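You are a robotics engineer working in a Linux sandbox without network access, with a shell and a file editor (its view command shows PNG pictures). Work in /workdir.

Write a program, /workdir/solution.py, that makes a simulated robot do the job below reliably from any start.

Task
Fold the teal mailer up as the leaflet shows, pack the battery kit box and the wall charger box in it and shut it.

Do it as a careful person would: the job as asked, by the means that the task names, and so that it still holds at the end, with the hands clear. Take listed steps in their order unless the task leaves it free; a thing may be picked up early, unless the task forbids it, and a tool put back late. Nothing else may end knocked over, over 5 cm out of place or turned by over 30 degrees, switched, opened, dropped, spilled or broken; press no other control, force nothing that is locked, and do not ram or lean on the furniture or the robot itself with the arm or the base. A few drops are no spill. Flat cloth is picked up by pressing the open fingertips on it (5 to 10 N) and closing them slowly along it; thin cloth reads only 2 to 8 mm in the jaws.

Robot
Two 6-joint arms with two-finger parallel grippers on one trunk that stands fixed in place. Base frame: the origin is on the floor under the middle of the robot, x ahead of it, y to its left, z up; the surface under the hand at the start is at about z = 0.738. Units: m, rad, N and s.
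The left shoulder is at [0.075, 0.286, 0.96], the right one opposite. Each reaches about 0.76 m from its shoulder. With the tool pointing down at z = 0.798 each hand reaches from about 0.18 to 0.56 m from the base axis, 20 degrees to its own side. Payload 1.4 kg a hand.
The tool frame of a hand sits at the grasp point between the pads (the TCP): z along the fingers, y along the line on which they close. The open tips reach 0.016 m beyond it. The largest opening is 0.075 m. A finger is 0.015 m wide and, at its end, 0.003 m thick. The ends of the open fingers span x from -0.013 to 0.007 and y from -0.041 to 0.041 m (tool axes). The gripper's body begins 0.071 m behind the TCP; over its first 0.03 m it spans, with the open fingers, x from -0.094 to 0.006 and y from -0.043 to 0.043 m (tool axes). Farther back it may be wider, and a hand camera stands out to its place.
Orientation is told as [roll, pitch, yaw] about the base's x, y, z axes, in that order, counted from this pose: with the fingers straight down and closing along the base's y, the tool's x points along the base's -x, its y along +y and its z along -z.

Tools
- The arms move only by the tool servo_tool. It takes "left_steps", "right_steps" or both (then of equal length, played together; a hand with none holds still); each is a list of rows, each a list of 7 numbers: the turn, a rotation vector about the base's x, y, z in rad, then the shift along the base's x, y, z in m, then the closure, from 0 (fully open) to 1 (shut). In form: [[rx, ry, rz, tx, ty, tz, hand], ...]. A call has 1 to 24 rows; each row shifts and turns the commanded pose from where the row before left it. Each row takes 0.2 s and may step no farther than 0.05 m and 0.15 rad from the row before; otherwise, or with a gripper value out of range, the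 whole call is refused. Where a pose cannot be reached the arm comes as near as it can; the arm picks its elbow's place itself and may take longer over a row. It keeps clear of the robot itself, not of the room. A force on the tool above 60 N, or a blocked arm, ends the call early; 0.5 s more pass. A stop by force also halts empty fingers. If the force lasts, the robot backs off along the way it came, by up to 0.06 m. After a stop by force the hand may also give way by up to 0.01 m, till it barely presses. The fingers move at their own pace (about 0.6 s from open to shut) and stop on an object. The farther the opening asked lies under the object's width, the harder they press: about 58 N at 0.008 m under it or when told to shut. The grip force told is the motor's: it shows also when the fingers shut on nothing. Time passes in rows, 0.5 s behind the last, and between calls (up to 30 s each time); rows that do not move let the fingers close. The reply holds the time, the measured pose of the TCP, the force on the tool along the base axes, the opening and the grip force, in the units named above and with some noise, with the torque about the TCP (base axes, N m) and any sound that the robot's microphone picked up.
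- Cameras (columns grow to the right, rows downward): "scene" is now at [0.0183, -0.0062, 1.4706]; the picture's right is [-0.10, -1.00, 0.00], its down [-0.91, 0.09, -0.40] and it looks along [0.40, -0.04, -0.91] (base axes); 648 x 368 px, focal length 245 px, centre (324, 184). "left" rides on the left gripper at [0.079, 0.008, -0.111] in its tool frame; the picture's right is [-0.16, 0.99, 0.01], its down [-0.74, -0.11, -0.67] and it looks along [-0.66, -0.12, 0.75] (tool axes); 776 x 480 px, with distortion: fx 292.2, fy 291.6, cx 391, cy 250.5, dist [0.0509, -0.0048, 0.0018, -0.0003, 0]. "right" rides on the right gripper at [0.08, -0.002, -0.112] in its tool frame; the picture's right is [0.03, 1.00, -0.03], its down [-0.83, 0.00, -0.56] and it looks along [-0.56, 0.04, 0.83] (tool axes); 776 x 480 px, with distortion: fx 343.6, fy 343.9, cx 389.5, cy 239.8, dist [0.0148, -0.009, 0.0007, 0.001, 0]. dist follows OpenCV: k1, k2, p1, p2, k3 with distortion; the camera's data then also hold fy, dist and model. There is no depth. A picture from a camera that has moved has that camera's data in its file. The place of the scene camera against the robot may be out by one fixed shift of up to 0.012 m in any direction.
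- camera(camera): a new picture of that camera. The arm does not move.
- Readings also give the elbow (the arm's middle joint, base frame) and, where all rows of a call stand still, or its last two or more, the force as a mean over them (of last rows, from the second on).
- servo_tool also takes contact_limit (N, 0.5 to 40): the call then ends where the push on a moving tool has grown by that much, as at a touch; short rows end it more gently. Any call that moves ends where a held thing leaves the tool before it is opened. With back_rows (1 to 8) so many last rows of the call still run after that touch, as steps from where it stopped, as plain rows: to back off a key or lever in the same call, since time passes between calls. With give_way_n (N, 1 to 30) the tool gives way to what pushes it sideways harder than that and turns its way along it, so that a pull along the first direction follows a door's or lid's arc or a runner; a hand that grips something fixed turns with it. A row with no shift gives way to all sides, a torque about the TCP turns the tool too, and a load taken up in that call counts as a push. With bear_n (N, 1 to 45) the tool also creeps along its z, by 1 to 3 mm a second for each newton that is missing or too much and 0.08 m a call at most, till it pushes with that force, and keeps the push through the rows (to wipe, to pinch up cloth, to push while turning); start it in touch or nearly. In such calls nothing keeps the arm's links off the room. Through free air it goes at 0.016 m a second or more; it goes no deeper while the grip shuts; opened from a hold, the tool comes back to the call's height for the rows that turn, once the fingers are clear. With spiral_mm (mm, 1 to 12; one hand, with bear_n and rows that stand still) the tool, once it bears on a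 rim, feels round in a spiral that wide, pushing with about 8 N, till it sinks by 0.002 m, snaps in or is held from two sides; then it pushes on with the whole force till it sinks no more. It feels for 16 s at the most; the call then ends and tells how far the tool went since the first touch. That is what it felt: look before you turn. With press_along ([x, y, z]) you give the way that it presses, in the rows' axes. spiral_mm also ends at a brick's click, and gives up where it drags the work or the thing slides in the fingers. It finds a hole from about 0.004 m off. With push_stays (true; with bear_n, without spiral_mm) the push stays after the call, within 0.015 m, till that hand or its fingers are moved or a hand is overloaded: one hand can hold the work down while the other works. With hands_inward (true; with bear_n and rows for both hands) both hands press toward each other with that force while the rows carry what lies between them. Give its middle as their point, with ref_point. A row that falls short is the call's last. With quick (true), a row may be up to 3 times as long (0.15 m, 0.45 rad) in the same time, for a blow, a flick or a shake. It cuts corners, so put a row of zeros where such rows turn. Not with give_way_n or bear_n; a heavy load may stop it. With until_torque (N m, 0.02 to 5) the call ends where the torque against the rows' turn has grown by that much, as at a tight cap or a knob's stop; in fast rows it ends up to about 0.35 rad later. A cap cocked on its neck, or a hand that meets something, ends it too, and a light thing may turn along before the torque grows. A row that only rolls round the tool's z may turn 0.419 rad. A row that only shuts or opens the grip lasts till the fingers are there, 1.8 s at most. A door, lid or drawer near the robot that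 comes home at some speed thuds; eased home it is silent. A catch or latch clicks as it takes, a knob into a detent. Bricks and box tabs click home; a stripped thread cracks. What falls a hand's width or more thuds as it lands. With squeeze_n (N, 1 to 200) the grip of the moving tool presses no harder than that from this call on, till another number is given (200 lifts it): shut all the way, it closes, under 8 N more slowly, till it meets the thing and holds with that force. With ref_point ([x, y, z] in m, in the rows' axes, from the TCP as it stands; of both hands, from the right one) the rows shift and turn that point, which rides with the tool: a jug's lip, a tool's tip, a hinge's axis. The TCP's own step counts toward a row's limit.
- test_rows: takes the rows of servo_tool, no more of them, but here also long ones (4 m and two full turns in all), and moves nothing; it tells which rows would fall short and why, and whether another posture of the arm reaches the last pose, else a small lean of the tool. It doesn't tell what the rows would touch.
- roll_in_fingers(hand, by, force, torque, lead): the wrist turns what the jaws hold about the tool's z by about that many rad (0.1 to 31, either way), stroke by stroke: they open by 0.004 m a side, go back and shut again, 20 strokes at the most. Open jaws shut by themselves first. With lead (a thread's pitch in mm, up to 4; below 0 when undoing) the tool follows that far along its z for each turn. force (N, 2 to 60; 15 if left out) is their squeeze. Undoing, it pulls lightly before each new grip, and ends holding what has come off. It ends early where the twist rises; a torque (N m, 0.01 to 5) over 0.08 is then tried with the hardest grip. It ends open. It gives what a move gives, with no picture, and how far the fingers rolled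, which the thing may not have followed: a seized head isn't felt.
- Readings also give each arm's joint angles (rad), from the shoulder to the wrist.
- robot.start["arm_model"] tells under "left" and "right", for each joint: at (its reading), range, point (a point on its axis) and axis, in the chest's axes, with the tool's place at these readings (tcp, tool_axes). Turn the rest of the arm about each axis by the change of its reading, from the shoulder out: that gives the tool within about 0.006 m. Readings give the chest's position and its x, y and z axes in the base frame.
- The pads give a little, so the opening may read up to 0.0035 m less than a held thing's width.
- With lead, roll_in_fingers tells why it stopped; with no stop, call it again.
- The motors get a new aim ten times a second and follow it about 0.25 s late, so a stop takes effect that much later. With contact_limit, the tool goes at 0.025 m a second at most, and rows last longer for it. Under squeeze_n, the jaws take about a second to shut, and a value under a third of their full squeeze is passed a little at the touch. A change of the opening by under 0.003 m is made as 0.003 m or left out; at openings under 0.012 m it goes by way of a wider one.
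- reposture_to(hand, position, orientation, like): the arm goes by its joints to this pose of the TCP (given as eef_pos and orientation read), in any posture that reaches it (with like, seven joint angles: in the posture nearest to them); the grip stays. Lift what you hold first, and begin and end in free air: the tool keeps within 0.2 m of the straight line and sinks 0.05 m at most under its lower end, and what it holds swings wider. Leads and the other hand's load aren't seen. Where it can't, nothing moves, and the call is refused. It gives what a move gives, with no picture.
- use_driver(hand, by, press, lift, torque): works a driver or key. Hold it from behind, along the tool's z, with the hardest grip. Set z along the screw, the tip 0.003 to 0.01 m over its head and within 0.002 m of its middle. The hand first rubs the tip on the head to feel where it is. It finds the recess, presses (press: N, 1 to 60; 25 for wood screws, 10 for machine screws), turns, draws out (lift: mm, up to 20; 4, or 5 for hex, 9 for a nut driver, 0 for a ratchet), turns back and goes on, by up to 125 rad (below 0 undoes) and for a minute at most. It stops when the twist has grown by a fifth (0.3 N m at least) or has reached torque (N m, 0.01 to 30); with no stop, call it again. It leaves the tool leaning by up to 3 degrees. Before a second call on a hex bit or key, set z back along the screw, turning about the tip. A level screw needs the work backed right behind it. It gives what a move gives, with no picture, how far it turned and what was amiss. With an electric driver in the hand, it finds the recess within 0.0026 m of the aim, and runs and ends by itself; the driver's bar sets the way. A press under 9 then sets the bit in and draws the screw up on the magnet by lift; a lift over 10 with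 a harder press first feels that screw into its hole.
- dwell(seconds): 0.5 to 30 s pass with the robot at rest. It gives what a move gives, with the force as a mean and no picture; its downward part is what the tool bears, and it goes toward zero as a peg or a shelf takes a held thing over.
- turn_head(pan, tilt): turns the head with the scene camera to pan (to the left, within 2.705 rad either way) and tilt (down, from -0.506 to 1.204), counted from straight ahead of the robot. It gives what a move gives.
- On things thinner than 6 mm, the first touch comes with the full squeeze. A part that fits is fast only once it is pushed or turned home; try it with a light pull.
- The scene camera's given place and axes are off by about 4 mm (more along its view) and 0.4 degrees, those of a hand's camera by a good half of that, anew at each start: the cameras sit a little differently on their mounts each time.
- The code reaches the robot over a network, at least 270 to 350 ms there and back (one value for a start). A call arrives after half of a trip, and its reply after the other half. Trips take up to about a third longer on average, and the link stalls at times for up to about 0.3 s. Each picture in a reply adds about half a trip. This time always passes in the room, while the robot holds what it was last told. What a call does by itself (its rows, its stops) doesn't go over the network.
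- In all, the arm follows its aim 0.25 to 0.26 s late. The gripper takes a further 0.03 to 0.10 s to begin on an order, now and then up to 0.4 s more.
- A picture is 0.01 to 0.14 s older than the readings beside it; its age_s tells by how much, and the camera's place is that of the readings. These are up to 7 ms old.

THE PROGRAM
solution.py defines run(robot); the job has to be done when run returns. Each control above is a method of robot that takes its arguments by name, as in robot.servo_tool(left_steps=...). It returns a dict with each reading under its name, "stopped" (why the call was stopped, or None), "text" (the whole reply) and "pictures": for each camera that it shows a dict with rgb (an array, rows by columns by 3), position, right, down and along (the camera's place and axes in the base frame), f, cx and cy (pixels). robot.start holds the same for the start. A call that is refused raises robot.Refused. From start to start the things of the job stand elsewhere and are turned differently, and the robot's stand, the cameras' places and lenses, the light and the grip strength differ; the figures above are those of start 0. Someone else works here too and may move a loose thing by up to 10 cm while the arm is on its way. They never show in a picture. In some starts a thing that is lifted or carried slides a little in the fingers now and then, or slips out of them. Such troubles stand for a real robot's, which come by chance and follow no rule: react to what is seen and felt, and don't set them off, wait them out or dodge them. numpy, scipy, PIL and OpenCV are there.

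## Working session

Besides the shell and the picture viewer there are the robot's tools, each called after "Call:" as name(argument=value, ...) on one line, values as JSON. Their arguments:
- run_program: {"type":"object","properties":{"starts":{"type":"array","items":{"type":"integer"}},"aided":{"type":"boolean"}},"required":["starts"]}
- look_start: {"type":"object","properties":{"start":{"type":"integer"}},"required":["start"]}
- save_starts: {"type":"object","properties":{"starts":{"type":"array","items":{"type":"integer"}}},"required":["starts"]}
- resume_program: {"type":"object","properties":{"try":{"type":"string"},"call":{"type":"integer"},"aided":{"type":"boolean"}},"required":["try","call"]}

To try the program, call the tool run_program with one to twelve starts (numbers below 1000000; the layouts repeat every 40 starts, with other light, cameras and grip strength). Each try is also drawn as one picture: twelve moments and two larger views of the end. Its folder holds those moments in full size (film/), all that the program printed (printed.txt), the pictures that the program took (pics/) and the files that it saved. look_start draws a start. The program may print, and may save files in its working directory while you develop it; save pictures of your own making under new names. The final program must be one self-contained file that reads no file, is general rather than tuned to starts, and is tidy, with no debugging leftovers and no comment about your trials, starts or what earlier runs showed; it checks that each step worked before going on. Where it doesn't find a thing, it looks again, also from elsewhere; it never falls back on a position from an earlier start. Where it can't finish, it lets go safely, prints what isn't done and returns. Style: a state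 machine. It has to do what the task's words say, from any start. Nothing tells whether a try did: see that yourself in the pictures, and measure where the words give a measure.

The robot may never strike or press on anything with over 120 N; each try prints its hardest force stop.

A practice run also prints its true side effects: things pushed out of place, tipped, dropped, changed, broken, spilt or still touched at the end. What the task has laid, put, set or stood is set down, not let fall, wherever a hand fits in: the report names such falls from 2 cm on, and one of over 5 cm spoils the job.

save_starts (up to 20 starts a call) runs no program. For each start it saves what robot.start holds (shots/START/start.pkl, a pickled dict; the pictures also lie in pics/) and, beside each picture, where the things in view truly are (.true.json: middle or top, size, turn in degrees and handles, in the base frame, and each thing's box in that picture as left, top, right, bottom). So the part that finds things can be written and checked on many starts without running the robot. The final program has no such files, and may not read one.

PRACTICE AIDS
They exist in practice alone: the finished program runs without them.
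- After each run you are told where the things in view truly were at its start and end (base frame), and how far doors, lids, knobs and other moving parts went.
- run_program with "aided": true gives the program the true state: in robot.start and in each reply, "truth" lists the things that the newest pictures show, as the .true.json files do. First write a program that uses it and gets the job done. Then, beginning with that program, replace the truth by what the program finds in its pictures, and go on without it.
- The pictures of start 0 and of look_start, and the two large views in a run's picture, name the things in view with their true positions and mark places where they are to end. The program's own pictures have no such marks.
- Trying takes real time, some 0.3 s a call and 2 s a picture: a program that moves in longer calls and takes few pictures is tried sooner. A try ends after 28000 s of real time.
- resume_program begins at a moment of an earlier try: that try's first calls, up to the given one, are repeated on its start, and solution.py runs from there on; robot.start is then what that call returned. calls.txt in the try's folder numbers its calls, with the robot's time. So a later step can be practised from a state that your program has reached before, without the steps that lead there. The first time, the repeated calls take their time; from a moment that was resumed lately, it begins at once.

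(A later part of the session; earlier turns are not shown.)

```bash
cd /workdir && ls && ls src exp && wc -l src/*.py && cat mk.sh && cat src/a_math.py src/b_arm.py
```

```text
__pycache__
dry.py
exp
lib.py
mk.sh
mont.py
pics
reach.py
runs
shots
solution.py
src
start0
summ.py
t1.py
t2.py
t3.py
t4.py
t5.py
t6.py
t7.py
t8.py
tmp
top.py
exp:
e10.py
e11.py
e2.py
e3.py
e4.py
e5.py
e6.py
e7.py
e8.py
e9.py

src:
a_math.py
b_arm.py
c_vision.py
d_blank.py
e_rig.py
f_job.py
kin.py
vis0.py
z_dev.py
   67 src/a_math.py
  213 src/b_arm.py
  138 src/c_vision.py
   73 src/d_blank.py
  127 src/e_rig.py
   66 src/f_job.py
   44 src/kin.py
   19 src/vis0.py
   75 src/z_dev.py
  822 total
cat src/[a-y]_*.py src/z_dev.py $1 > solution.py; python3 -m py_compile solution.py
import cv2
import numpy as np
from scipy.spatial.transform import Rotation

HANDS = ("left", "right")
SIDE = {"left": 1, "right": -1}
OTHER = {"left": "right", "right": "left"}
MM = 1e-3
DEG = np.pi / 180
EX, EY, EZ = np.eye(3)


# ---------------------------------------------------------------- geometry

def unit(v):
    v = np.asarray(v, float)
    return v / (np.linalg.norm(v, axis=-1, keepdims=True) + 1e-12)


def cross(a, b):
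    a, b = np.asarray(a), np.asarray(b)
    return a[..., [1, 2, 0]] * b[..., [2, 0, 1]] - a[..., [2, 0, 1]] * b[..., [1, 2, 0]]


def rotv(v):
    v = np.asarray(v, float)
    angle = np.sqrt(v @ v)
    if angle < 1e-12:
        return np.eye(3)
    x, y, z = v / angle
    k = np.array([[0, -z, y], [z, 0, -x], [-y, x, 0]])
    return np.eye(3) + np.sin(angle) * k + (1 - np.cos(angle)) * (k @ k)


def logr(rot):
    return Rotation.from_matrix(rot).as_rotvec()


def pose(p=(0, 0, 0), rot=None):
    t = np.eye(4)
    t[:3, 3] = p
    if rot is not None:
        t[:3, :3] = rot
    return t


def inv(t):
    return pose(-t[:3, :3].T @ t[:3, 3], t[:3, :3].T)


def apply(t, points):
    return np.asarray(points, float) @ t[:3, :3].T + t[:3, 3]


def gap(a, b):
    """Shift and turn that lead from pose a to pose b."""
    return b[:3, 3] - a[:3, 3], logr(b[:3, :3] @ a[:3, :3].T)


def blend(a, b, u):
    shift, turn = gap(a, b)
    return pose(a[:3, 3] + u * shift, rotv(u * turn) @ a[:3, :3])


def wrap(angle, period=2 * np.pi):
    return (angle + period / 2) % period - period / 2


# ---------------------------------------------------------------- arms

JOINTS = [0, 1, 3, 4, 5, 6]
TOOL_DOWN = np.diag([-1.0, 1.0, -1.0])
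TIP = pose([0, 0, 0.016])
STIFFNESS = np.array([80.0, 80, 80, 10, 10, 10])

# An arm's errors: joint zeros, base pose, sag under load, link lengths, play, camera mount.
ZERO, BASE, SAG, LENGTH, PLAY, MOUNT = (slice(0, 6), slice(6, 12), slice(12, 18), slice(18, 21),
                                        slice(21, 27), slice(27, 33))
ERROR_MEAN = np.r_[np.zeros(12), 0, 0.001, 0.0005, 0.007, 0.007, 0.005, np.zeros(3), np.full(6, -0.0015),
                   np.zeros(6)]
ERROR_SPREAD = np.r_[0.02, 0.02, 0.02, 0.05, 0.04, 0.04, np.full(3, 0.012), np.full(3, 0.015),
                     1e-6, 0.001, 0.002, 0.005, 0.005, 0.005, np.full(3, 0.005), np.full(6, 0.0012),
                     0.002, 0.002, 0.003, np.full(3, 0.004)]


def finger_balls():
    """Balls (x, y, z, radius) that fill one shut finger, in the fingertip's frame."""
    balls = []
    for depth in (1, 4, 7, 11, 16, 22, 29, 37, 46, 56, 67, 78):
        thick = np.interp(depth, [0, 20, 50, 70], [2, 7.5, 21, 29])
        back = np.interp(depth, [0, 51, 62, 70], [-7, -50, -68, -92])
        radius = min(thick / 2, 6)
        for x in np.linspace(6 - radius, back + radius, 3 + depth // 12):
            balls += [(x, y, -depth, radius) for y in {radius, thick - radius}]
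    return np.array(balls) * MM


FINGER = finger_balls()
PALM = np.array([(x, y, -97, 11) for x in np.linspace(-83, -5, 5) for y in np.linspace(-37, 37, 5)]
                + [(-44, 0, z, 30) for z in range(-125, -190, -15)] + [(-80, 0, -114, 17)]) * MM
DECK = np.array([[-0.2, -0.45, 0.795], [0.15, 0.45, 0.855]])


def ball_gap(a, b):
    return (np.linalg.norm(a[:, None, :3] - b[:, :3], axis=2) - a[:, 3:] - b[:, 3]).min()


def deck_gap(balls):
    outside = np.maximum(DECK[0] - balls[:, :3], balls[:, :3] - DECK[1])
    return (np.linalg.norm(np.maximum(outside, 0), axis=1) + np.minimum(outside.max(1), 0) - balls[:, 3]).min()


def read_pose(reply, hand):
    turn = Rotation.from_euler("xyz", reply[hand + "_orientation"]).as_matrix()
    return pose(reply[hand + "_eef_pos"], turn @ TOOL_DOWN)


class Arm:
    """Kinematics of one arm, what is known of its errors, and how its soft joints trail their aim."""

    def __init__(self, start, hand):
        model = start["arm_model"][hand]
        self.hand = hand
        chest = np.round(start["chest position"], 3)
        self.q0 = np.array(model["at"])[JOINTS]
        self.points = np.array(model["point"])[JOINTS] + chest
        self.axes = unit(np.array(model["axis"])[JOINTS])
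        self.low, self.high = np.array(model["range"])[JOINTS].T
        self.tcp0 = pose(model["tcp"] + chest, Rotation.from_matrix(np.array(model["tool_axes"]).T).as_matrix())
        self.mount = inv(read_pose(start, hand)) @ picture_pose(start["pictures"][hand])
        self.errors = ERROR_MEAN.copy()
        self.sightings = []
        self.q = self.q0.copy()
        self.goal_q = self.q0.copy()
        self.aim_q = self.q0.copy()
        self.aim = self.tcp0.copy()
        self.way = np.zeros(6)
        self.trim = np.zeros(6)
        self.push = np.zeros(3)
        self.grip = 0.0
        # The lag of each joint is linear in (1, load, way, way * |load|).
        self.lag = np.zeros((6, 4))
        self.lag[:, 2] = [0.006, 0.008, 0.008, 0.018, 0.014, 0.012]
        self.lag[1:3, 3] = 0.0013
        spread = [[0.004, 1e-6, 0.004, 1e-6]] + [[0.004, 0.001, 0.004, 0.0007]] * 2 + [[0.005, 0.01, 0.007, 0.01]] * 3
        self.lag_cov = np.array([np.diag(s) ** 2 for s in spread])
        self.take(start)

    def take(self, reply):
        rough = np.array(reply[self.hand + "_joint angles"])[JOINTS]
        tcp, jac = self.jacobian(rough)
        shift, turn = gap(tcp, read_pose(reply, self.hand))
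        weight = np.r_[np.full(3, 1 / 0.0001), np.full(3, 1 / 0.0005)]
        rows = np.vstack([jac * weight[:, None], np.eye(6) / 0.001])
        self.q = rough + np.linalg.lstsq(rows, np.r_[np.r_[shift, turn] * weight, np.zeros(6)], rcond=None)[0]
        self.force = np.array(reply.get(self.hand + "_mean force", reply[self.hand + "_force"]))
        self.width = reply[self.hand + "_width"]

    def chain(self, q):
        rot, shift = np.eye(3), np.zeros(3)
        points, axes = np.zeros((6, 3)), np.zeros((6, 3))
        for j in range(6):
            points[j], axes[j] = rot @ self.points[j] + shift, rot @ self.axes[j]
            rot = rot @ rotv(self.axes[j] * (q[j] - self.q0[j]))
            shift = points[j] - rot @ self.points[j]
        return pose(shift, rot) @ self.tcp0, points, axes

    def jacobian(self, q):
        tcp, points, axes = self.chain(q)
        return tcp, np.vstack([cross(axes, tcp[:3, 3] - points).T, axes.T])

    def load(self, q, push=(0, 0, 0)):
        """The torque at each joint of the arm's own weight and of a push with the fingertips."""
        tcp, p, axes = self.chain(q)
        mass = np.array([0, 1.5, 1.0, 0.45, 0.4, 0.75])
        centre = np.array([p[0], (p[1] + p[2]) / 2, (p[2] + p[3]) / 2, p[4], p[5], apply(tcp, [-0.035, 0, -0.09])])
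        moment = np.cumsum((mass[:, None] * centre)[::-1], 0)[::-1] - np.cumsum(mass[::-1])[::-1, None] * p
        weight = 9.81 * (moment[:, 0] * axes[:, 1] - moment[:, 1] * axes[:, 0])
        return weight - cross(axes, (tcp @ TIP)[:3, 3] - p) @ push

    def true_tcp(self, q, way, errors=None, load=None):
        e = self.errors if errors is None else errors
        load = self.load(q, self.push) if load is None else load
        tcp, p, _ = self.chain(q + e[ZERO] + e[SAG] * load + e[PLAY] * way)
        tcp[:3, 3] += e[LENGTH] @ (p[[2, 3, 5]] - p[[1, 2, 3]]) - self.points[0]
        return pose(self.points[0] + e[BASE][:3], rotv(e[BASE][3:])) @ tcp

    def true_camera(self, q, way, errors=None, load=None):
        e = self.errors if errors is None else errors
        return self.true_tcp(q, way, e, load) @ self.mount @ pose(e[MOUNT][:3], rotv(e[MOUNT][3:]))

    @property
    def tip(self):
        return self.true_tcp(self.q, self.way) @ TIP

    @property
    def goal(self):
        return self.true_tcp(self.goal_q, self.way) @ TIP

    def hand_balls(self, grip):
        """Balls that fill the gripper and its camera, in the fingertips' frame."""
        finger = FINGER + [0, 0.0375 * (1 - grip), 0, 0]
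        lens = self.mount[:3, 3] - TIP[:3, 3]
        case = lens - 0.011 * self.mount[:3, 2]
        stalk = [(*(case + u * ([-0.02, 0, case[2]] - case)), 0.006) for u in np.linspace(0.2, 1, 8)]
        return np.vstack([finger, finger * [1, -1, 1, 1], PALM, stalk, [(*case, 0.017)]])

    def balls(self, q, grip, true=True):
        """Balls that fill the arm from the elbow on."""
        e = self.errors * true
        tcp, p, axes = self.chain(q + e[ZERO])
        links = [(*(p[4] + u * unit(p[4] - p[5] + 0.0353 * tcp[:3, 2])), 0.032) for u in (0.012, 0.036)]
        links += [(*(p[3] + u * axes[3]), 0.034) for u in (-0.012, 0.012)] + [(*(p[3] + p[4]) / 2, 0.03)]
        links += [(*(p[2] + u * (p[3] - p[2])), 0.06 - 0.03 * u) for u in np.linspace(0, 0.9, 8)]
        hand = self.hand_balls(grip)
        balls = np.vstack([np.c_[apply(tcp @ TIP, hand[:, :3]), hand[:, 3]], links])
        if true:
            balls[:, :3] = apply(self.true_tcp(q, self.way) @ inv(tcp), balls[:, :3])
        return balls

    def solve(self, target, q, forward=None, margin=0.05):
        """Joint angles near q that bring the fingertips to the target, and by how much they miss it."""
        forward = forward or (lambda q: self.true_tcp(q, self.way) @ TIP)
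        for _ in range(25):
            shift, turn = gap(forward(q), target)
            miss = np.r_[shift, 0.2 * turn]
            if miss @ miss < 1e-9:
                break
            jac = self.jacobian(q)[1] * np.r_[1, 1, 1, 0.2, 0.2, 0.2][:, None]
            step = jac.T @ np.linalg.solve(jac @ jac.T + 2e-5 * np.eye(6), miss)
            q = np.clip(q + step * min(1, 0.4 / np.abs(step).max()), self.low + margin, self.high - margin)
        return q, np.sqrt(miss @ miss)

    def solve_read(self, target, q):
        return self.solve(target, q, lambda q: self.chain(q)[0], -0.05)[0]

    def lag_terms(self, q):
        load = self.load(q)
        return np.c_[np.ones(6), load, self.way, self.way * np.abs(load)]

    def row_to(self, q):
        """The servo row whose aim leads the joints by their lag, so that they come to rest at q."""
        self.way = np.clip(self.way + (q - self.goal_q) / 0.003, -1, 1)
        self.goal_q = q
        tcp, points, axes = self.chain(q)
        lead = (self.lag_terms(q) * self.lag).sum(1) + self.trim
        lead += cross(axes, (tcp @ TIP)[:3, 3] - points) @ self.push / STIFFNESS
        self.aim_q = np.clip(q + lead, self.low + 0.01, self.high - 0.01)
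        aim = self.chain(self.aim_q)[0]
        shift, turn = gap(self.aim, aim)
        self.aim = aim
        return [*map(float, turn), *map(float, shift), float(self.grip)]

    def learn_lag(self):
        terms = self.lag_terms(self.q)
        for j in np.flatnonzero(np.abs(self.way) > 0.99):
            gain = self.lag_cov[j] @ terms[j]
            gain /= terms[j] @ gain + 0.004 ** 2
            self.lag[j] += gain * np.clip(self.aim_q[j] - self.q[j] - terms[j] @ self.lag[j], -0.03, 0.03)
            self.lag_cov[j] -= np.outer(gain, terms[j] @ self.lag_cov[j])
            self.lag_cov[j, 0, 0] += 0.0005 ** 2

    def calibrate(self):
        """Fit the arm's errors to the camera poses that its pictures gave."""
        def misfit(errors):
            out = []
            for q, way, load, seen, whiten in self.sightings:
                d = inv(seen) @ self.true_camera(q, way, errors, load)
                out.append(whiten @ np.r_[d[:3, 3], logr(d[:3, :3])])
            return np.array(out)

        for k in range(5):
            now = misfit(self.errors)
            trust = np.repeat(1 / np.sqrt(1 + (now ** 2).mean(1) / (4 if k > 1 else 1e4)), 6)
            slopes = [(misfit(self.errors + 1e-3 * step) - now).ravel() / 1e-3 for step in np.diag(ERROR_SPREAD)]
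            rows = np.vstack([np.array(slopes).T * trust[:, None], np.eye(len(ERROR_MEAN))])
            wanted = np.r_[-now.ravel() * trust, (ERROR_MEAN - self.errors) / ERROR_SPREAD]
            self.errors = self.errors + ERROR_SPREAD * np.linalg.lstsq(rows, wanted, rcond=None)[0]
        return np.sqrt((misfit(self.errors) ** 2).mean(1))
```

```bash
cd /workdir && cat src/c_vision.py src/d_blank.py
```

```text
# ---------------------------------------------------------------- pictures

def picture_pose(picture):
    axes = np.array([picture["right"], picture["down"], picture["along"]]).T
    return pose(picture["position"], Rotation.from_matrix(axes).as_matrix())


def sample(image, uv):
    uv = uv.astype(np.float32)
    return cv2.remap(image, uv[..., 0], uv[..., 1], cv2.INTER_LINEAR, borderMode=cv2.BORDER_REPLICATE)


class View:
    """One picture with its camera."""

    def __init__(self, name, picture):
        self.name = name
        self.rgb = np.asarray(picture["rgb"])
        self.size = np.array(self.rgb.shape[1::-1])
        self.focal = np.array([picture["f"], picture.get("fy", picture["f"])])
        self.centre = np.array([picture["cx"], picture["cy"]]) - 0.5
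        self.dist = np.array(picture.get("dist", np.zeros(5)), float)
        self.pose = picture_pose(picture)
        self.image = cv2.GaussianBlur(self.rgb.astype(np.float32), (0, 0), 0.6 if name == "scene" else 0.8)
        r, g, b = np.moveaxis(self.image, 2, 0)
        self.light = (r + g + b) / 3
        self.chroma = np.minimum(g, b) - r
        self.teal = self.chroma / (self.light + 20)

    def project(self, points, camera=None):
        camera = self.pose if camera is None else camera
        local = (points - camera[:3, 3]) @ camera[:3, :3]
        depth = np.maximum(local[..., 2], 1e-3)
        x, y = local[..., 0] / depth, local[..., 1] / depth
        r = np.minimum(x * x + y * y, 3.5)
        k1, k2, p1, p2, k3 = self.dist
        scale = 1 + r * (k1 + r * (k2 + r * k3)) + 2 * np.clip(p1 * y + p2 * x, -0.02, 0.02)
        return np.stack([x * scale + p2 * r, y * scale + p1 * r], -1) * self.focal + self.centre

    def rays(self, uv):
        matrix = np.array([[self.focal[0], 0, self.centre[0]], [0, self.focal[1], self.centre[1]], [0, 0, 1]])
        flat = cv2.undistortPoints(np.asarray(uv, float).reshape(-1, 1, 2), matrix, self.dist)[:, 0]
        return np.c_[flat, np.ones(len(flat))] @ self.pose[:3, :3].T

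    def on_level(self, uv, z):
        rays = self.rays(uv)
        return self.pose[:3, 3] + rays * ((z - self.pose[2, 3]) / np.minimum(rays[:, 2:], -1e-3))

    def holds(self, uv, border=2):
        return (uv > border).all(-1) & (uv < self.size - 1 - border).all(-1)


# The outline of the flat blank's left half in mm: x towards the lid, y to the left.
OUTLINE = [
    [(-135.5, 11), (-135.5, 104)], [(-133.3, 106), (-131, 141), (-117.7, 165.7), (-73, 165.7)],
    [(-67.5, 168), (-67.5, 177)], [(-63.5, 178), (-60.5, 249), (60.5, 249), (63.5, 178)],
    [(73, 165.7), (117.7, 165.7), (131, 141), (132.7, 115)],
    [(140, 107), (145, 117), (152, 127), (163, 137), (176, 146.5), (192, 155), (238, 155), (257, 96)],
    [(267, 90.5), (306, 90.5), (314, 89), (321, 84.5), (326, 78), (327.5, 70), (327.5, 0)]]
HALF_CARD = 1.5 * MM


def outline_points(step=4.0):
    points, normals = [], []
    for line in OUTLINE:
        for a, b in zip(np.array(line[:-1], float), np.array(line[1:], float)):
            count = int(np.linalg.norm(b - a) / step)
            along = unit(b - a)
            for u in (np.arange(count) + 0.5) / count:
                x, y = (a + u * (b - a)) * MM
                for side in (1, -1):
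                    points.append([x, side * y, HALF_CARD])
                    normals.append([-along[1], side * along[0], 0])
    return np.array(points), np.array(normals)


def search_blank(view, z):
    """The pose at which the flat blank's outline best matches the teal seen on the level z, and how well."""
    cell = 0.005
    xs, ys = np.arange(-0.2, 1.15, cell), np.arange(-0.8, 1.0, cell)
    grid = np.stack([*np.meshgrid(xs, ys, indexing="ij"), np.full((len(xs), len(ys)), z)], -1)
    uv = view.project(grid)
    teal = ((sample(view.teal, uv) > 0.15) & view.holds(uv)).astype(np.float32)
    points, normals = outline_points()
    best = (-1.0, None)
    for yaw in np.arange(-180, 180, 3) * DEG:
        kernel = np.zeros((145, 145), np.float32)
        for offset, sign in ((-0.012, 1), (-0.03, 1), (0.012, -2)):
            cells = np.round((points + offset * normals) @ rotv(yaw * EZ).T / cell).astype(int) + 72
            np.add.at(kernel, (cells[:, 0], cells[:, 1]), sign / (2 * len(points)))
        _, score, _, (j, i) = cv2.minMaxLoc(cv2.matchTemplate(teal, kernel, cv2.TM_CCORR))
        if score > best[0]:
            best = (score, pose([xs[i + 72], ys[j + 72], z], rotv(yaw * EZ)))
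    return best[1], best[0]


def camera_over_blank(view, camera, spread, reaches):
    """Refine a camera's pose in the flat blank's frame. Gives the pose, its covariance and the edge count."""
    points, normals = outline_points()
    x, count, info = np.zeros(6), 0, np.diag(spread ** -2.0)

    def moved(x):
        return camera @ pose(x[:3], rotv(x[3:]))

    for reach in reaches:
        now = moved(x)
        uv = view.project(points, now)
        across = unit(view.project(points + cross(normals, EZ) * MM, now) - uv)[:, ::-1] * [-1, 1]
        across *= np.sign(((view.project(points + normals * MM, now) - uv) * across).sum(1))[:, None]
        steps = np.arange(-reach - 4, reach + 4.1, 0.5)
        line = uv[:, None] + steps[:, None] * across[:, None]
        chroma, light, teal = (sample(a, line) for a in (view.chroma, view.light, view.teal))
        inside = view.holds(line)
        drop = (chroma[:, 6:-10] - chroma[:, 10:-6]) * (inside[:, :-16] & inside[:, 16:])
        drop *= (light[:, 16:] > 0.8 * light[:, :-16]) & (teal[:, :-16] > teal[:, 16:] + 0.15)
        best = (drop * np.exp(-0.5 * (steps[8:-8] / reach) ** 2)).argmax(1)
        near = np.clip(best[:, None] + np.arange(-2, 3), 0, drop.shape[1] - 1)
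        peak = np.take_along_axis(drop, near, 1)
        good = (peak[:, 2] > 6) & ((points - now[:3, 3]) @ now[:3, 2] > 0.03)
        if good.sum() < 20:
            return now, np.linalg.inv(info), 0
        peak = np.maximum(peak - 0.5 * peak[:, 2:3], 1e-6)
        found = (uv + ((peak * steps[8:-8][near]).sum(1) / peak.sum(1))[:, None] * across)[good]

        def misfit(x):
            return ((view.project(points[good], moved(x)) - found) * across[good]).sum(1)

        for _ in range(5):
            miss = misfit(x)
            slopes = np.array([(misfit(x + 1e-5 * e) - miss) / 1e-5 for e in np.eye(6)]).T
            scale = max(reach / 6, 0.7)
            weight = 1 / (scale ** 2 + miss ** 2)
            info = slopes.T @ (slopes * weight[:, None]) + np.diag(spread ** -2.0)
            x = x - np.linalg.solve(info, slopes.T @ (weight * miss) + x / spread ** 2)
        count = int((np.abs(misfit(x)) < 1.2).sum())
    return moved(x), np.linalg.inv(info), count



# ---------------------------------------------------------------- the mailer

def mailer_panels():
    """Name: parent, a point of the crease, the way out from it and the outline, all on the flat blank in mm."""
    def strip(x0, x1, y):
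        return [(x0, -y), (x1, -y), (x1, y), (x0, y)]

    flap = [(265.4, 90.5), (306, 90.5), (314, 89), (321, 84.5), (326, 78), (327.5, 70)]
    panels = {"base": (None, (0, 0), (1, 0), strip(-66.4, 66.4, 108.4)),
              "front": ("base", (-66.4, 0), (-1, 0), strip(-135.5, -66.4, 104.9)),
              "back": ("base", (66.4, 0), (1, 0), strip(66.4, 135.6, 104.9)),
              "lid": ("back", (135.6, 0), (1, 0), strip(135.6, 265.4, 97.2)),
              "flap": ("lid", (265.4, 0), (1, 0), flap + [(x, -y) for x, y in flap[::-1]])}
    ear = [(69, 104.9), (133.3, 104.9), (131, 141), (117.7, 165.7), (73, 165.7), (69, 162)]
    wing = [(138, 97.2), (140, 107), (145, 117), (152, 127), (163, 137), (176, 146.5), (192, 155), (238, 155),
            (257, 97.2)]
    for side, s in SIDE.items():
        for name, parent, x, y, outline in (
                ("front ear", "front", -66.4, 104.9, [(-x, y) for x, y in ear]),
                ("back ear", "back", 66.4, 104.9, ear),
                ("wing", "lid", 135.6, 97.2, wing),
                ("outer", "base", 0, 108.4, [(-67.5, 108.4), (67.5, 108.4), (67.5, 177.3), (-67.5, 177.3)]),
                ("top", side + " outer", 0, 177.3, [(-63.5, 177.3), (63.5, 177.3), (63.2, 184.3), (-63.2, 184.3)]),
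                ("inner", side + " top", 0, 184.3, [(-63.2, 184.3), (63.2, 184.3), (60.5, 249), (-60.5, 249)])):
            panels[f"{side} {name}"] = (parent, (x, s * y), (0, s), [(u, s * v) for u, v in outline])
    return panels


class Panel:
    def __init__(self, parent, crease, out, outline):
        self.parent = parent
        self.crease = np.r_[crease, 0] * MM
        self.out = np.r_[out, 0.0]
        self.axis = cross(self.out, EZ)
        corners = np.c_[outline, np.zeros(len(outline))] * MM
        if cross(corners, np.roll(corners, -1, 0))[:, 2].sum() < 0:
            corners = corners[::-1]
        self.corners = corners
        self.normals = cross(unit(np.roll(corners, -1, 0) - corners), EZ)
        self.offsets = (self.normals * corners).sum(1)


PANELS = {name: Panel(*data) for name, data in mailer_panels().items()}


class Mailer:
    """The mailer's pose and the angle of each crease in degrees."""

    def __init__(self, place, angles=None):
        self.place = place
        self.angles = {name: 0.0 for name in PANELS if name != "base"} | (angles or {})
        self.frames = {"base": place}
        for name, angle in self.angles.items():
            panel = PANELS[name]
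            turn = rotv(angle * DEG * panel.axis)
            self.frames[name] = self.frames[panel.parent] @ pose(panel.crease - turn @ panel.crease, turn)

    def bent(self, angles):
        return Mailer(self.place, self.angles | angles)

    def point(self, name, x, y, z=0.0):
        """Where the point of a panel is now that lies at x, y, z (mm) on the flat blank."""
        return apply(self.frames[name], np.array([x, y, z]) * MM)

    def gaps(self, balls, names=PANELS):
        out = {}
        for name in names:
            panel, local = PANELS[name], apply(inv(self.frames[name]), balls[:, :3])
            beyond = np.maximum((local @ panel.normals.T - panel.offsets).max(1), 0)
            out[name] = (np.hypot(beyond, np.maximum(np.abs(local[:, 2]) - HALF_CARD, 0)) - balls[:, 3]).min()
        return out
```

```bash
cd /workdir && cat src/e_rig.py src/f_job.py src/z_dev.py
```

```text
# ---------------------------------------------------------------- the robot as a whole

class Trouble(Exception):
    """A step did not work out."""


def attitude(heading, tilt=0.0, roll=0.0):
    """A hand's turn, in degrees: its body lies towards the heading from its tips; tilt swings the tips that way."""
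    return rotv(heading * DEG * EZ) @ rotv(roll * DEG * EX) @ rotv(-tilt * DEG * EY) @ TOOL_DOWN


class Rig:
    """Moves the fingertips to true poses and takes pictures."""

    def __init__(self, robot):
        self.robot = robot
        self.arms = {hand: Arm(robot.start, hand) for hand in HANDS}
        self.scene_fix = np.eye(4)
        self.heard = ""

    def call(self, name, **arguments):
        reply = getattr(self.robot, name)(**arguments)
        for arm in self.arms.values():
            arm.take(reply)
        return reply

    def look(self, name):
        view = View(name, self.robot.camera(camera=name)["pictures"][name])
        if name == "scene":
            view.pose = view.pose @ self.scene_fix
        else:
            arm = self.arms[name]
            arm.q = arm.solve_read(view.pose @ inv(arm.mount), arm.q)
            view.pose = arm.true_camera(arm.q, arm.way)
        return view

    def play(self, rows, **options):
        sizes = np.max([[max(np.linalg.norm(row[:3]) / 0.145, np.linalg.norm(row[3:6]) / 0.048) for row in steps]
                        for steps in rows.values()], 0)
        pieces = sizes.astype(int) + 1
        rows = {hand: [[v / int(n) for v in row[:6]] + row[6:] for row, n in zip(steps, pieces) for _ in range(n)]
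                for hand, steps in rows.items()}
        count = pieces.sum()
        parts = int(np.ceil(count / 24))
        for part in np.array_split(np.arange(count), parts):
            steps = {hand + "_steps": rows[hand][part[0]:part[-1] + 1] for hand in rows}
            reply = self.call("servo_tool", **steps, **options)
            if reply["stopped"] or "out of reach" in reply["text"]:
                print([l for l in reply["text"].split("\n") if "reach" in l], reply["stopped"])
                raise Trouble("a move was cut short")
        return reply

    def move(self, paths, speed=0.15, free=False, **options):
        """Lead the fingertips along straight lines through poses; the hands pass their k-th poses together."""
        pushes = {}
        for hand, path in paths.items():
            path = [stop if isinstance(stop, tuple) else (stop, np.zeros(3))
                    for stop in (path if isinstance(path, list) else [path])]
            paths[hand], pushes[hand] = zip((self.arms[hand].goal, self.arms[hand].push), *path)
        spans = np.max([[max(np.linalg.norm(shift) / (0.2 * speed), np.linalg.norm(turn) / min(0.1, 1.5 * speed), 1e-3)
                         for shift, turn in map(gap, path, path[1:])] for path in paths.values()]
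                       + [np.linalg.norm(np.diff(push, axis=0), axis=1) / 3 for push in pushes.values()], 0)
        marks = []
        for k, span in enumerate(spans):
            count = int(np.ceil(span))
            marks += [(k, (i + 1) / count) for i in range(count)]
        if speed > 0.06 and spans[-1] > 0.3:
            marks[-1:] = [(len(spans) - 1, 1 - rest / count) for rest in (0.45, 0.12, 0)]
        rows = {}
        for hand, path in paths.items():
            arm, rows[hand] = self.arms[hand], []
            for k, u in marks:
                arm.push = (1 - u) * pushes[hand][k] + u * pushes[hand][k + 1]
                q, miss = arm.solve(blend(path[k], path[k + 1], u), arm.goal_q)
                if miss > 0.004:
                    print("miss", hand, miss, q)
                if free:
                    arm.trim *= 0.7
                rows[hand].append(arm.row_to(q))
        reply = self.play(rows, **options)
        if free:
            for hand in paths:
                self.arms[hand].learn_lag()
        return reply

    def settle(self, hands, within=0.0012, tries=3):
        """Trim the aims until the fingertips rest where they should."""
        for _ in range(tries):
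            rows = {}
            for hand in hands:
                arm = self.arms[hand]
                if np.linalg.norm(gap(arm.tip, arm.goal)[0]) > within:
                    goal = arm.goal_q
                    short = goal - arm.q
                    arm.trim += 0.8 * short * (short * arm.way > 0)
                    arm.trim += 0.5 * short * (short * arm.way <= 0)
                    arm.goal_q = goal - short * (np.abs(short) > 0.002)
                    rows[hand] = [arm.row_to(goal)]
            if not rows:
                return
            self.play(rows)

    def set_grip(self, grips, **options):
        for hand, grip in grips.items():
            self.arms[hand].grip = grip
        return self.play({hand: [[0.0] * 6 + [float(grip)]] for hand, grip in grips.items()}, **options)

    def swing(self, goals):
        """Go by the joints to these joint angles."""
        starts = {hand: self.arms[hand].goal_q for hand in goals}
        count = 1
        for hand, q in goals.items():
            way = [self.arms[hand].chain(starts[hand] + u * (q - starts[hand]))[0] for u in np.linspace(0, 1, 9)]
            for shift, turn in map(gap, way, way[1:]):
                count = max(count, int(np.ceil(8 * max(np.linalg.norm(shift) / 0.04, np.linalg.norm(turn) / 0.13))))
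        sizes = np.r_[0.3, np.ones(count - 1), 0.5, 0.2, 0.06]
        rows = {}
        for hand, q in goals.items():
            arm, rows[hand] = self.arms[hand], []
            for u in np.cumsum(sizes) / sizes.sum():
                arm.trim *= 0.7
                rows[hand].append(arm.row_to(starts[hand] + u * (q - starts[hand])))
        self.play(rows)
        for hand in goals:
            self.arms[hand].learn_lag()


# ---------------------------------------------------------------- the job

class Job:
    def __init__(self, robot):
        self.rig = Rig(robot)
        self.arms = self.rig.arms
        self.box = None

    def rest_q(self, hand):
        arm = self.arms[hand]
        side = SIDE[hand]
        return arm.solve(pose([0.27, side * 0.5, 0.96], attitude(side * 20, 10)), np.array([-0.6, 0.3, 1.6, 1.1, 1.57, 0]))[0]

    def find_blank(self):
        rig = self.rig
        rig.swing({hand: self.rest_q(hand) for hand in HANDS})
        rig.call("turn_head", pan=0.2, tilt=1.05)
        view = rig.look("scene")
        box, score = search_blank(view, 0.74)
        spread = np.r_[0.05, 0.05, 0.02, 0.05, 0.05, 0.05]
        camera, cov, count = camera_over_blank(view, inv(box) @ view.pose, spread, (10, 5, 3))
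        box = view.pose @ inv(camera)
        self.box = pose(box[:3, 3], rotv(np.arctan2(box[1, 0], box[0, 0]) * EZ))
        spread = np.r_[np.full(3, 0.01), np.full(3, 0.005)]
        camera, cov, count = camera_over_blank(view, inv(self.box) @ view.pose, spread, (5, 3, 3))
        rig.scene_fix = inv(view.pose) @ self.box @ camera
        print("blank", score, count, self.box[:3, 3])

    def survey_poses(self, hand):
        """Joint angles from which the hand's camera sees much of the blank, spread over the working space."""
        arm, side, out = self.arms[hand], SIDE[hand], []
        for x, y, z, turn, tilt, roll in ((-0.02, 0.06, 0.19, 0, -5, 0), (-0.10, 0.20, 0.09, 30, 15, 15), (0.10, 0.20, 0.10, -50, 20, -10),
                                          (0.14, 0.03, 0.12, -20, 0, 20), (0.04, -0.08, 0.10, 60, 0, -20), (-0.10, -0.06, 0.09, 20, 15, 0), (-0.06, 0.08, 0.08, -70, -10, 0)):
            for shrink in (0, 0.04, 0.08, 0.12, 0.16, 0.2):
                p = apply(self.box, [x, side * y, z])
                away = p[:2] - arm.points[0, :2]
                p[:2] -= unit(away) * shrink * np.sign(np.linalg.norm(away) - 0.35)
                p[0] = max(p[0], 0.28)
                bearing = np.arctan2(away[1], away[0])
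                target = pose(p, attitude(bearing / DEG + side * turn, tilt + 100 * shrink, side * roll))
                q, miss = arm.solve(target, np.array([-side * bearing, 0.5, 1.5, 1.0, 1.57, 0]))
                if miss < 1e-3 and q[2] > 0.6 and arm.chain(q)[1][3:, 0].min() > 0.22:
                    out.append(q)
                    break
        return out

    def calibrate(self):
        rig = self.rig
        for hand in HANDS:
            arm = self.arms[hand]
            arm.grip = 1.0
            for q in self.survey_poses(hand):
                rig.swing({hand: q})
                view = rig.look(hand)
                first = len(arm.sightings) < 1
                spread = np.r_[np.full(3, 0.02), np.full(3, 0.1 if first else 0.05)]
                camera, cov, count = camera_over_blank(view, inv(self.box) @ view.pose, spread, (70, 40, 20, 10, 5, 4)[0 if first else 1:])
                if count > 70:
                    whiten = np.linalg.inv(np.linalg.cholesky(2 * cov + np.diag(np.repeat([0.0005, 0.0015], 3) ** 2)))
                    arm.sightings.append((arm.q, arm.way, arm.load(arm.q), self.box @ camera, whiten))
                    fit = arm.calibrate()
                print(hand, count, np.round(gap(view.pose, self.box @ camera)[0] / MM, 1), np.round(gap(arm.goal, arm.tip)[0] / MM, 1), np.round((arm.q-arm.goal_q)*1000))
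            print(np.round(fit, 1))
            rig.swing({hand: self.rest_q(hand)})


import pickle, time, os, traceback
np.set_printoptions(precision=1, suppress=True, linewidth=200)
SHORT={'front wall':'F','back wall':'B','lid':'lid','tuck flap':'tuck'}
for _s in ('left','right'):
    for _a,_b in (('front ear','FE'),('back ear','BE'),('outer wall','O'),('wall top','T'),('inner wall','I'),('lid wing','W')): SHORT[_s+' '+_a]=_s[0]+_b
class Spy:
    def __init__(s, robot, n=0):
        s.r=robot; s.n=n; s.start=robot.start; s.Refused=robot.Refused; s.truth={}; s.log=[]; s.note(robot.start); s.last=robot.start
    def note(s, r):
        s.fresh=set()
        for t in r.get('truth') or []: s.truth[t['name']]=t; s.fresh.add(t['name'])
    def __getattr__(s, name):
        f=getattr(s.r,name)
        def g(**k):
            s.n+=1; r=f(**k); s.note(r); s.last=r
            for l in r['text'].split('\n'):
                if not any(l.startswith(p) for p in ('left_','right_','time_s','chest','head pan','left joints','right joints','taken')): print('   [%d] %s'%(s.n,l))
            return r
        return g
    def angles(s):
        return ' '.join('%s=%.0f'%(b,s.truth['teal mailer '+a]['now']) for a,b in SHORT.items() if 'teal mailer '+a in s.fresh and abs(s.truth['teal mailer '+a]['now'])>0.4)
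    def box(s):
        t=s.truth.get('teal mailer'); return '' if t is None else '%s %s t%s'%(t['centre'],t['yaw'],t['tilt'])
def save(job,name):
    r=job.rig.robot; job.rig.robot=None
    st=dict(job=dict(job.__dict__),rig=dict(job.rig.__dict__),arms={h:dict(a.__dict__) for h,a in job.arms.items()},n=r.n)
    st['job'].pop('m',None)
    del st['job']['rig'],st['job']['arms'],st['rig']['arms']
    pickle.dump(st,open('ck_%s.pkl'%name,'wb')); job.rig.robot=r; print('CHECKPOINT',name,r.n)
def load(robot,path):
    st=pickle.load(open(path if path[0]=='/' else '/workdir/'+path,'rb'))
    class R0: start=pickle.load(open('/workdir/shots/0/start.pkl','rb'))
    job=Job(R0); job.__dict__.update(st['job']); job.rig.__dict__.update(st['rig'])
    for h,d in st['arms'].items(): job.arms[h].__dict__.update(d)
    job.rig.robot=Spy(robot,st['n']) if robot else None
    if 'job' in getattr(robot,'__dict__',{}): robot.job=job
    return job
def show(job,tag,hands=HANDS):
    s=job.rig.robot; o='%d %s'%(s.n,tag)
    for h in hands:
        a=job.arms[h]; B=inv(job.box)
        f=lambda v:','.join('%.1f'%x for x in v)
        o+=' |%s %s e%s F%s'%(h[0],f((B@a.tip)[:3,3]*1000),f(B[:3,:3]@gap(a.goal,a.tip)[0]*1000),','.join('%.0f'%x for x in B[:3,:3]@a.force))+(' w%.1f'%(a.width*1000) if a.width>0 else '')
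    b=s.box(); print(o,'|',s.angles(),b if b!=getattr(job,'_lb',None) else ''); job._lb=b
def P(job,x,y,z,heading,tilt=0,roll=0): return job.box@pose(np.array([x,y,z])*MM,attitude(heading,tilt,roll))
def goto(job,**tg):
    qs={}
    for h,T in tg.items():
        a=job.arms[h];d=T[:2,3]-a.points[0,:2]
        qs[h],m=a.solve(T,np.array([-SIDE[h]*np.arctan2(d[1],d[0]),0.5,1.5,1.0,1.57,0]))
        if m>1e-3: print('goto miss',h,m,qs[h])
    job.rig.swing(qs)
def F(job,*f): return job.box[:3,:3]@np.array(f,float)
def joints(job,h):
    a=job.arms[h];r=job.rig.robot.last
    print('    dq',(a.q-a.aim_q+(a.lag_terms(a.q)*a.lag)[:,:2].sum(1))*1000,'tau',np.round(a.jacobian(a.q)[1].T@np.r_[r[h+'_force'],r[h+'_moment']],2).tolist())
TRUE={n:'teal mailer '+{'front':'front wall','back':'back wall','flap':'tuck flap'}.get(n,n.replace('wing','lid wing').replace('outer','outer wall').replace('inner','inner wall').replace('top','wall top')) for n in PANELS if n!='base'}
def true_mailer(S,old=None):
    m=Mailer(np.eye(4),{n:S.truth[t]['now'] for n,t in TRUE.items() if t in S.truth})
    A,B=[],[]
    for n,c in (('front',(-101,0)),('back',(101,0)),('lid',(200.5,0)),('left outer',(0,142.9)),('right outer',(0,-142.9)),('left top',(0,180.8)),('right top',(0,-180.8))):
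        if TRUE[n] in S.fresh: A.append(m.point(n,*c)); B.append(S.truth[TRUE[n]]['centre'])
    if len(A)<2: return old
    A,B=np.array(A),np.array(B); a,b=A-A.mean(0),B-B.mean(0)
    R=rotv(np.arctan2(cross(a,b)[:,2].sum(),(a*b)[:,:2].sum())*EZ)
    return Mailer(pose(B.mean(0)-R@A.mean(0),R),m.angles)
def sync(job,look=True):
    if look: job.rig.look('scene')
    m=true_mailer(job.rig.robot)
    if m is None:
        job.m=getattr(job,'m',None) or Mailer(job.box); return job.m
    if not hasattr(job,'off'): job.off=job.box@inv(m.place)
    z=job.box[2,3]; job.box=job.off@m.place; job.box[2,3]=z
    job.m=Mailer(job.box,m.angles); return job.m
```

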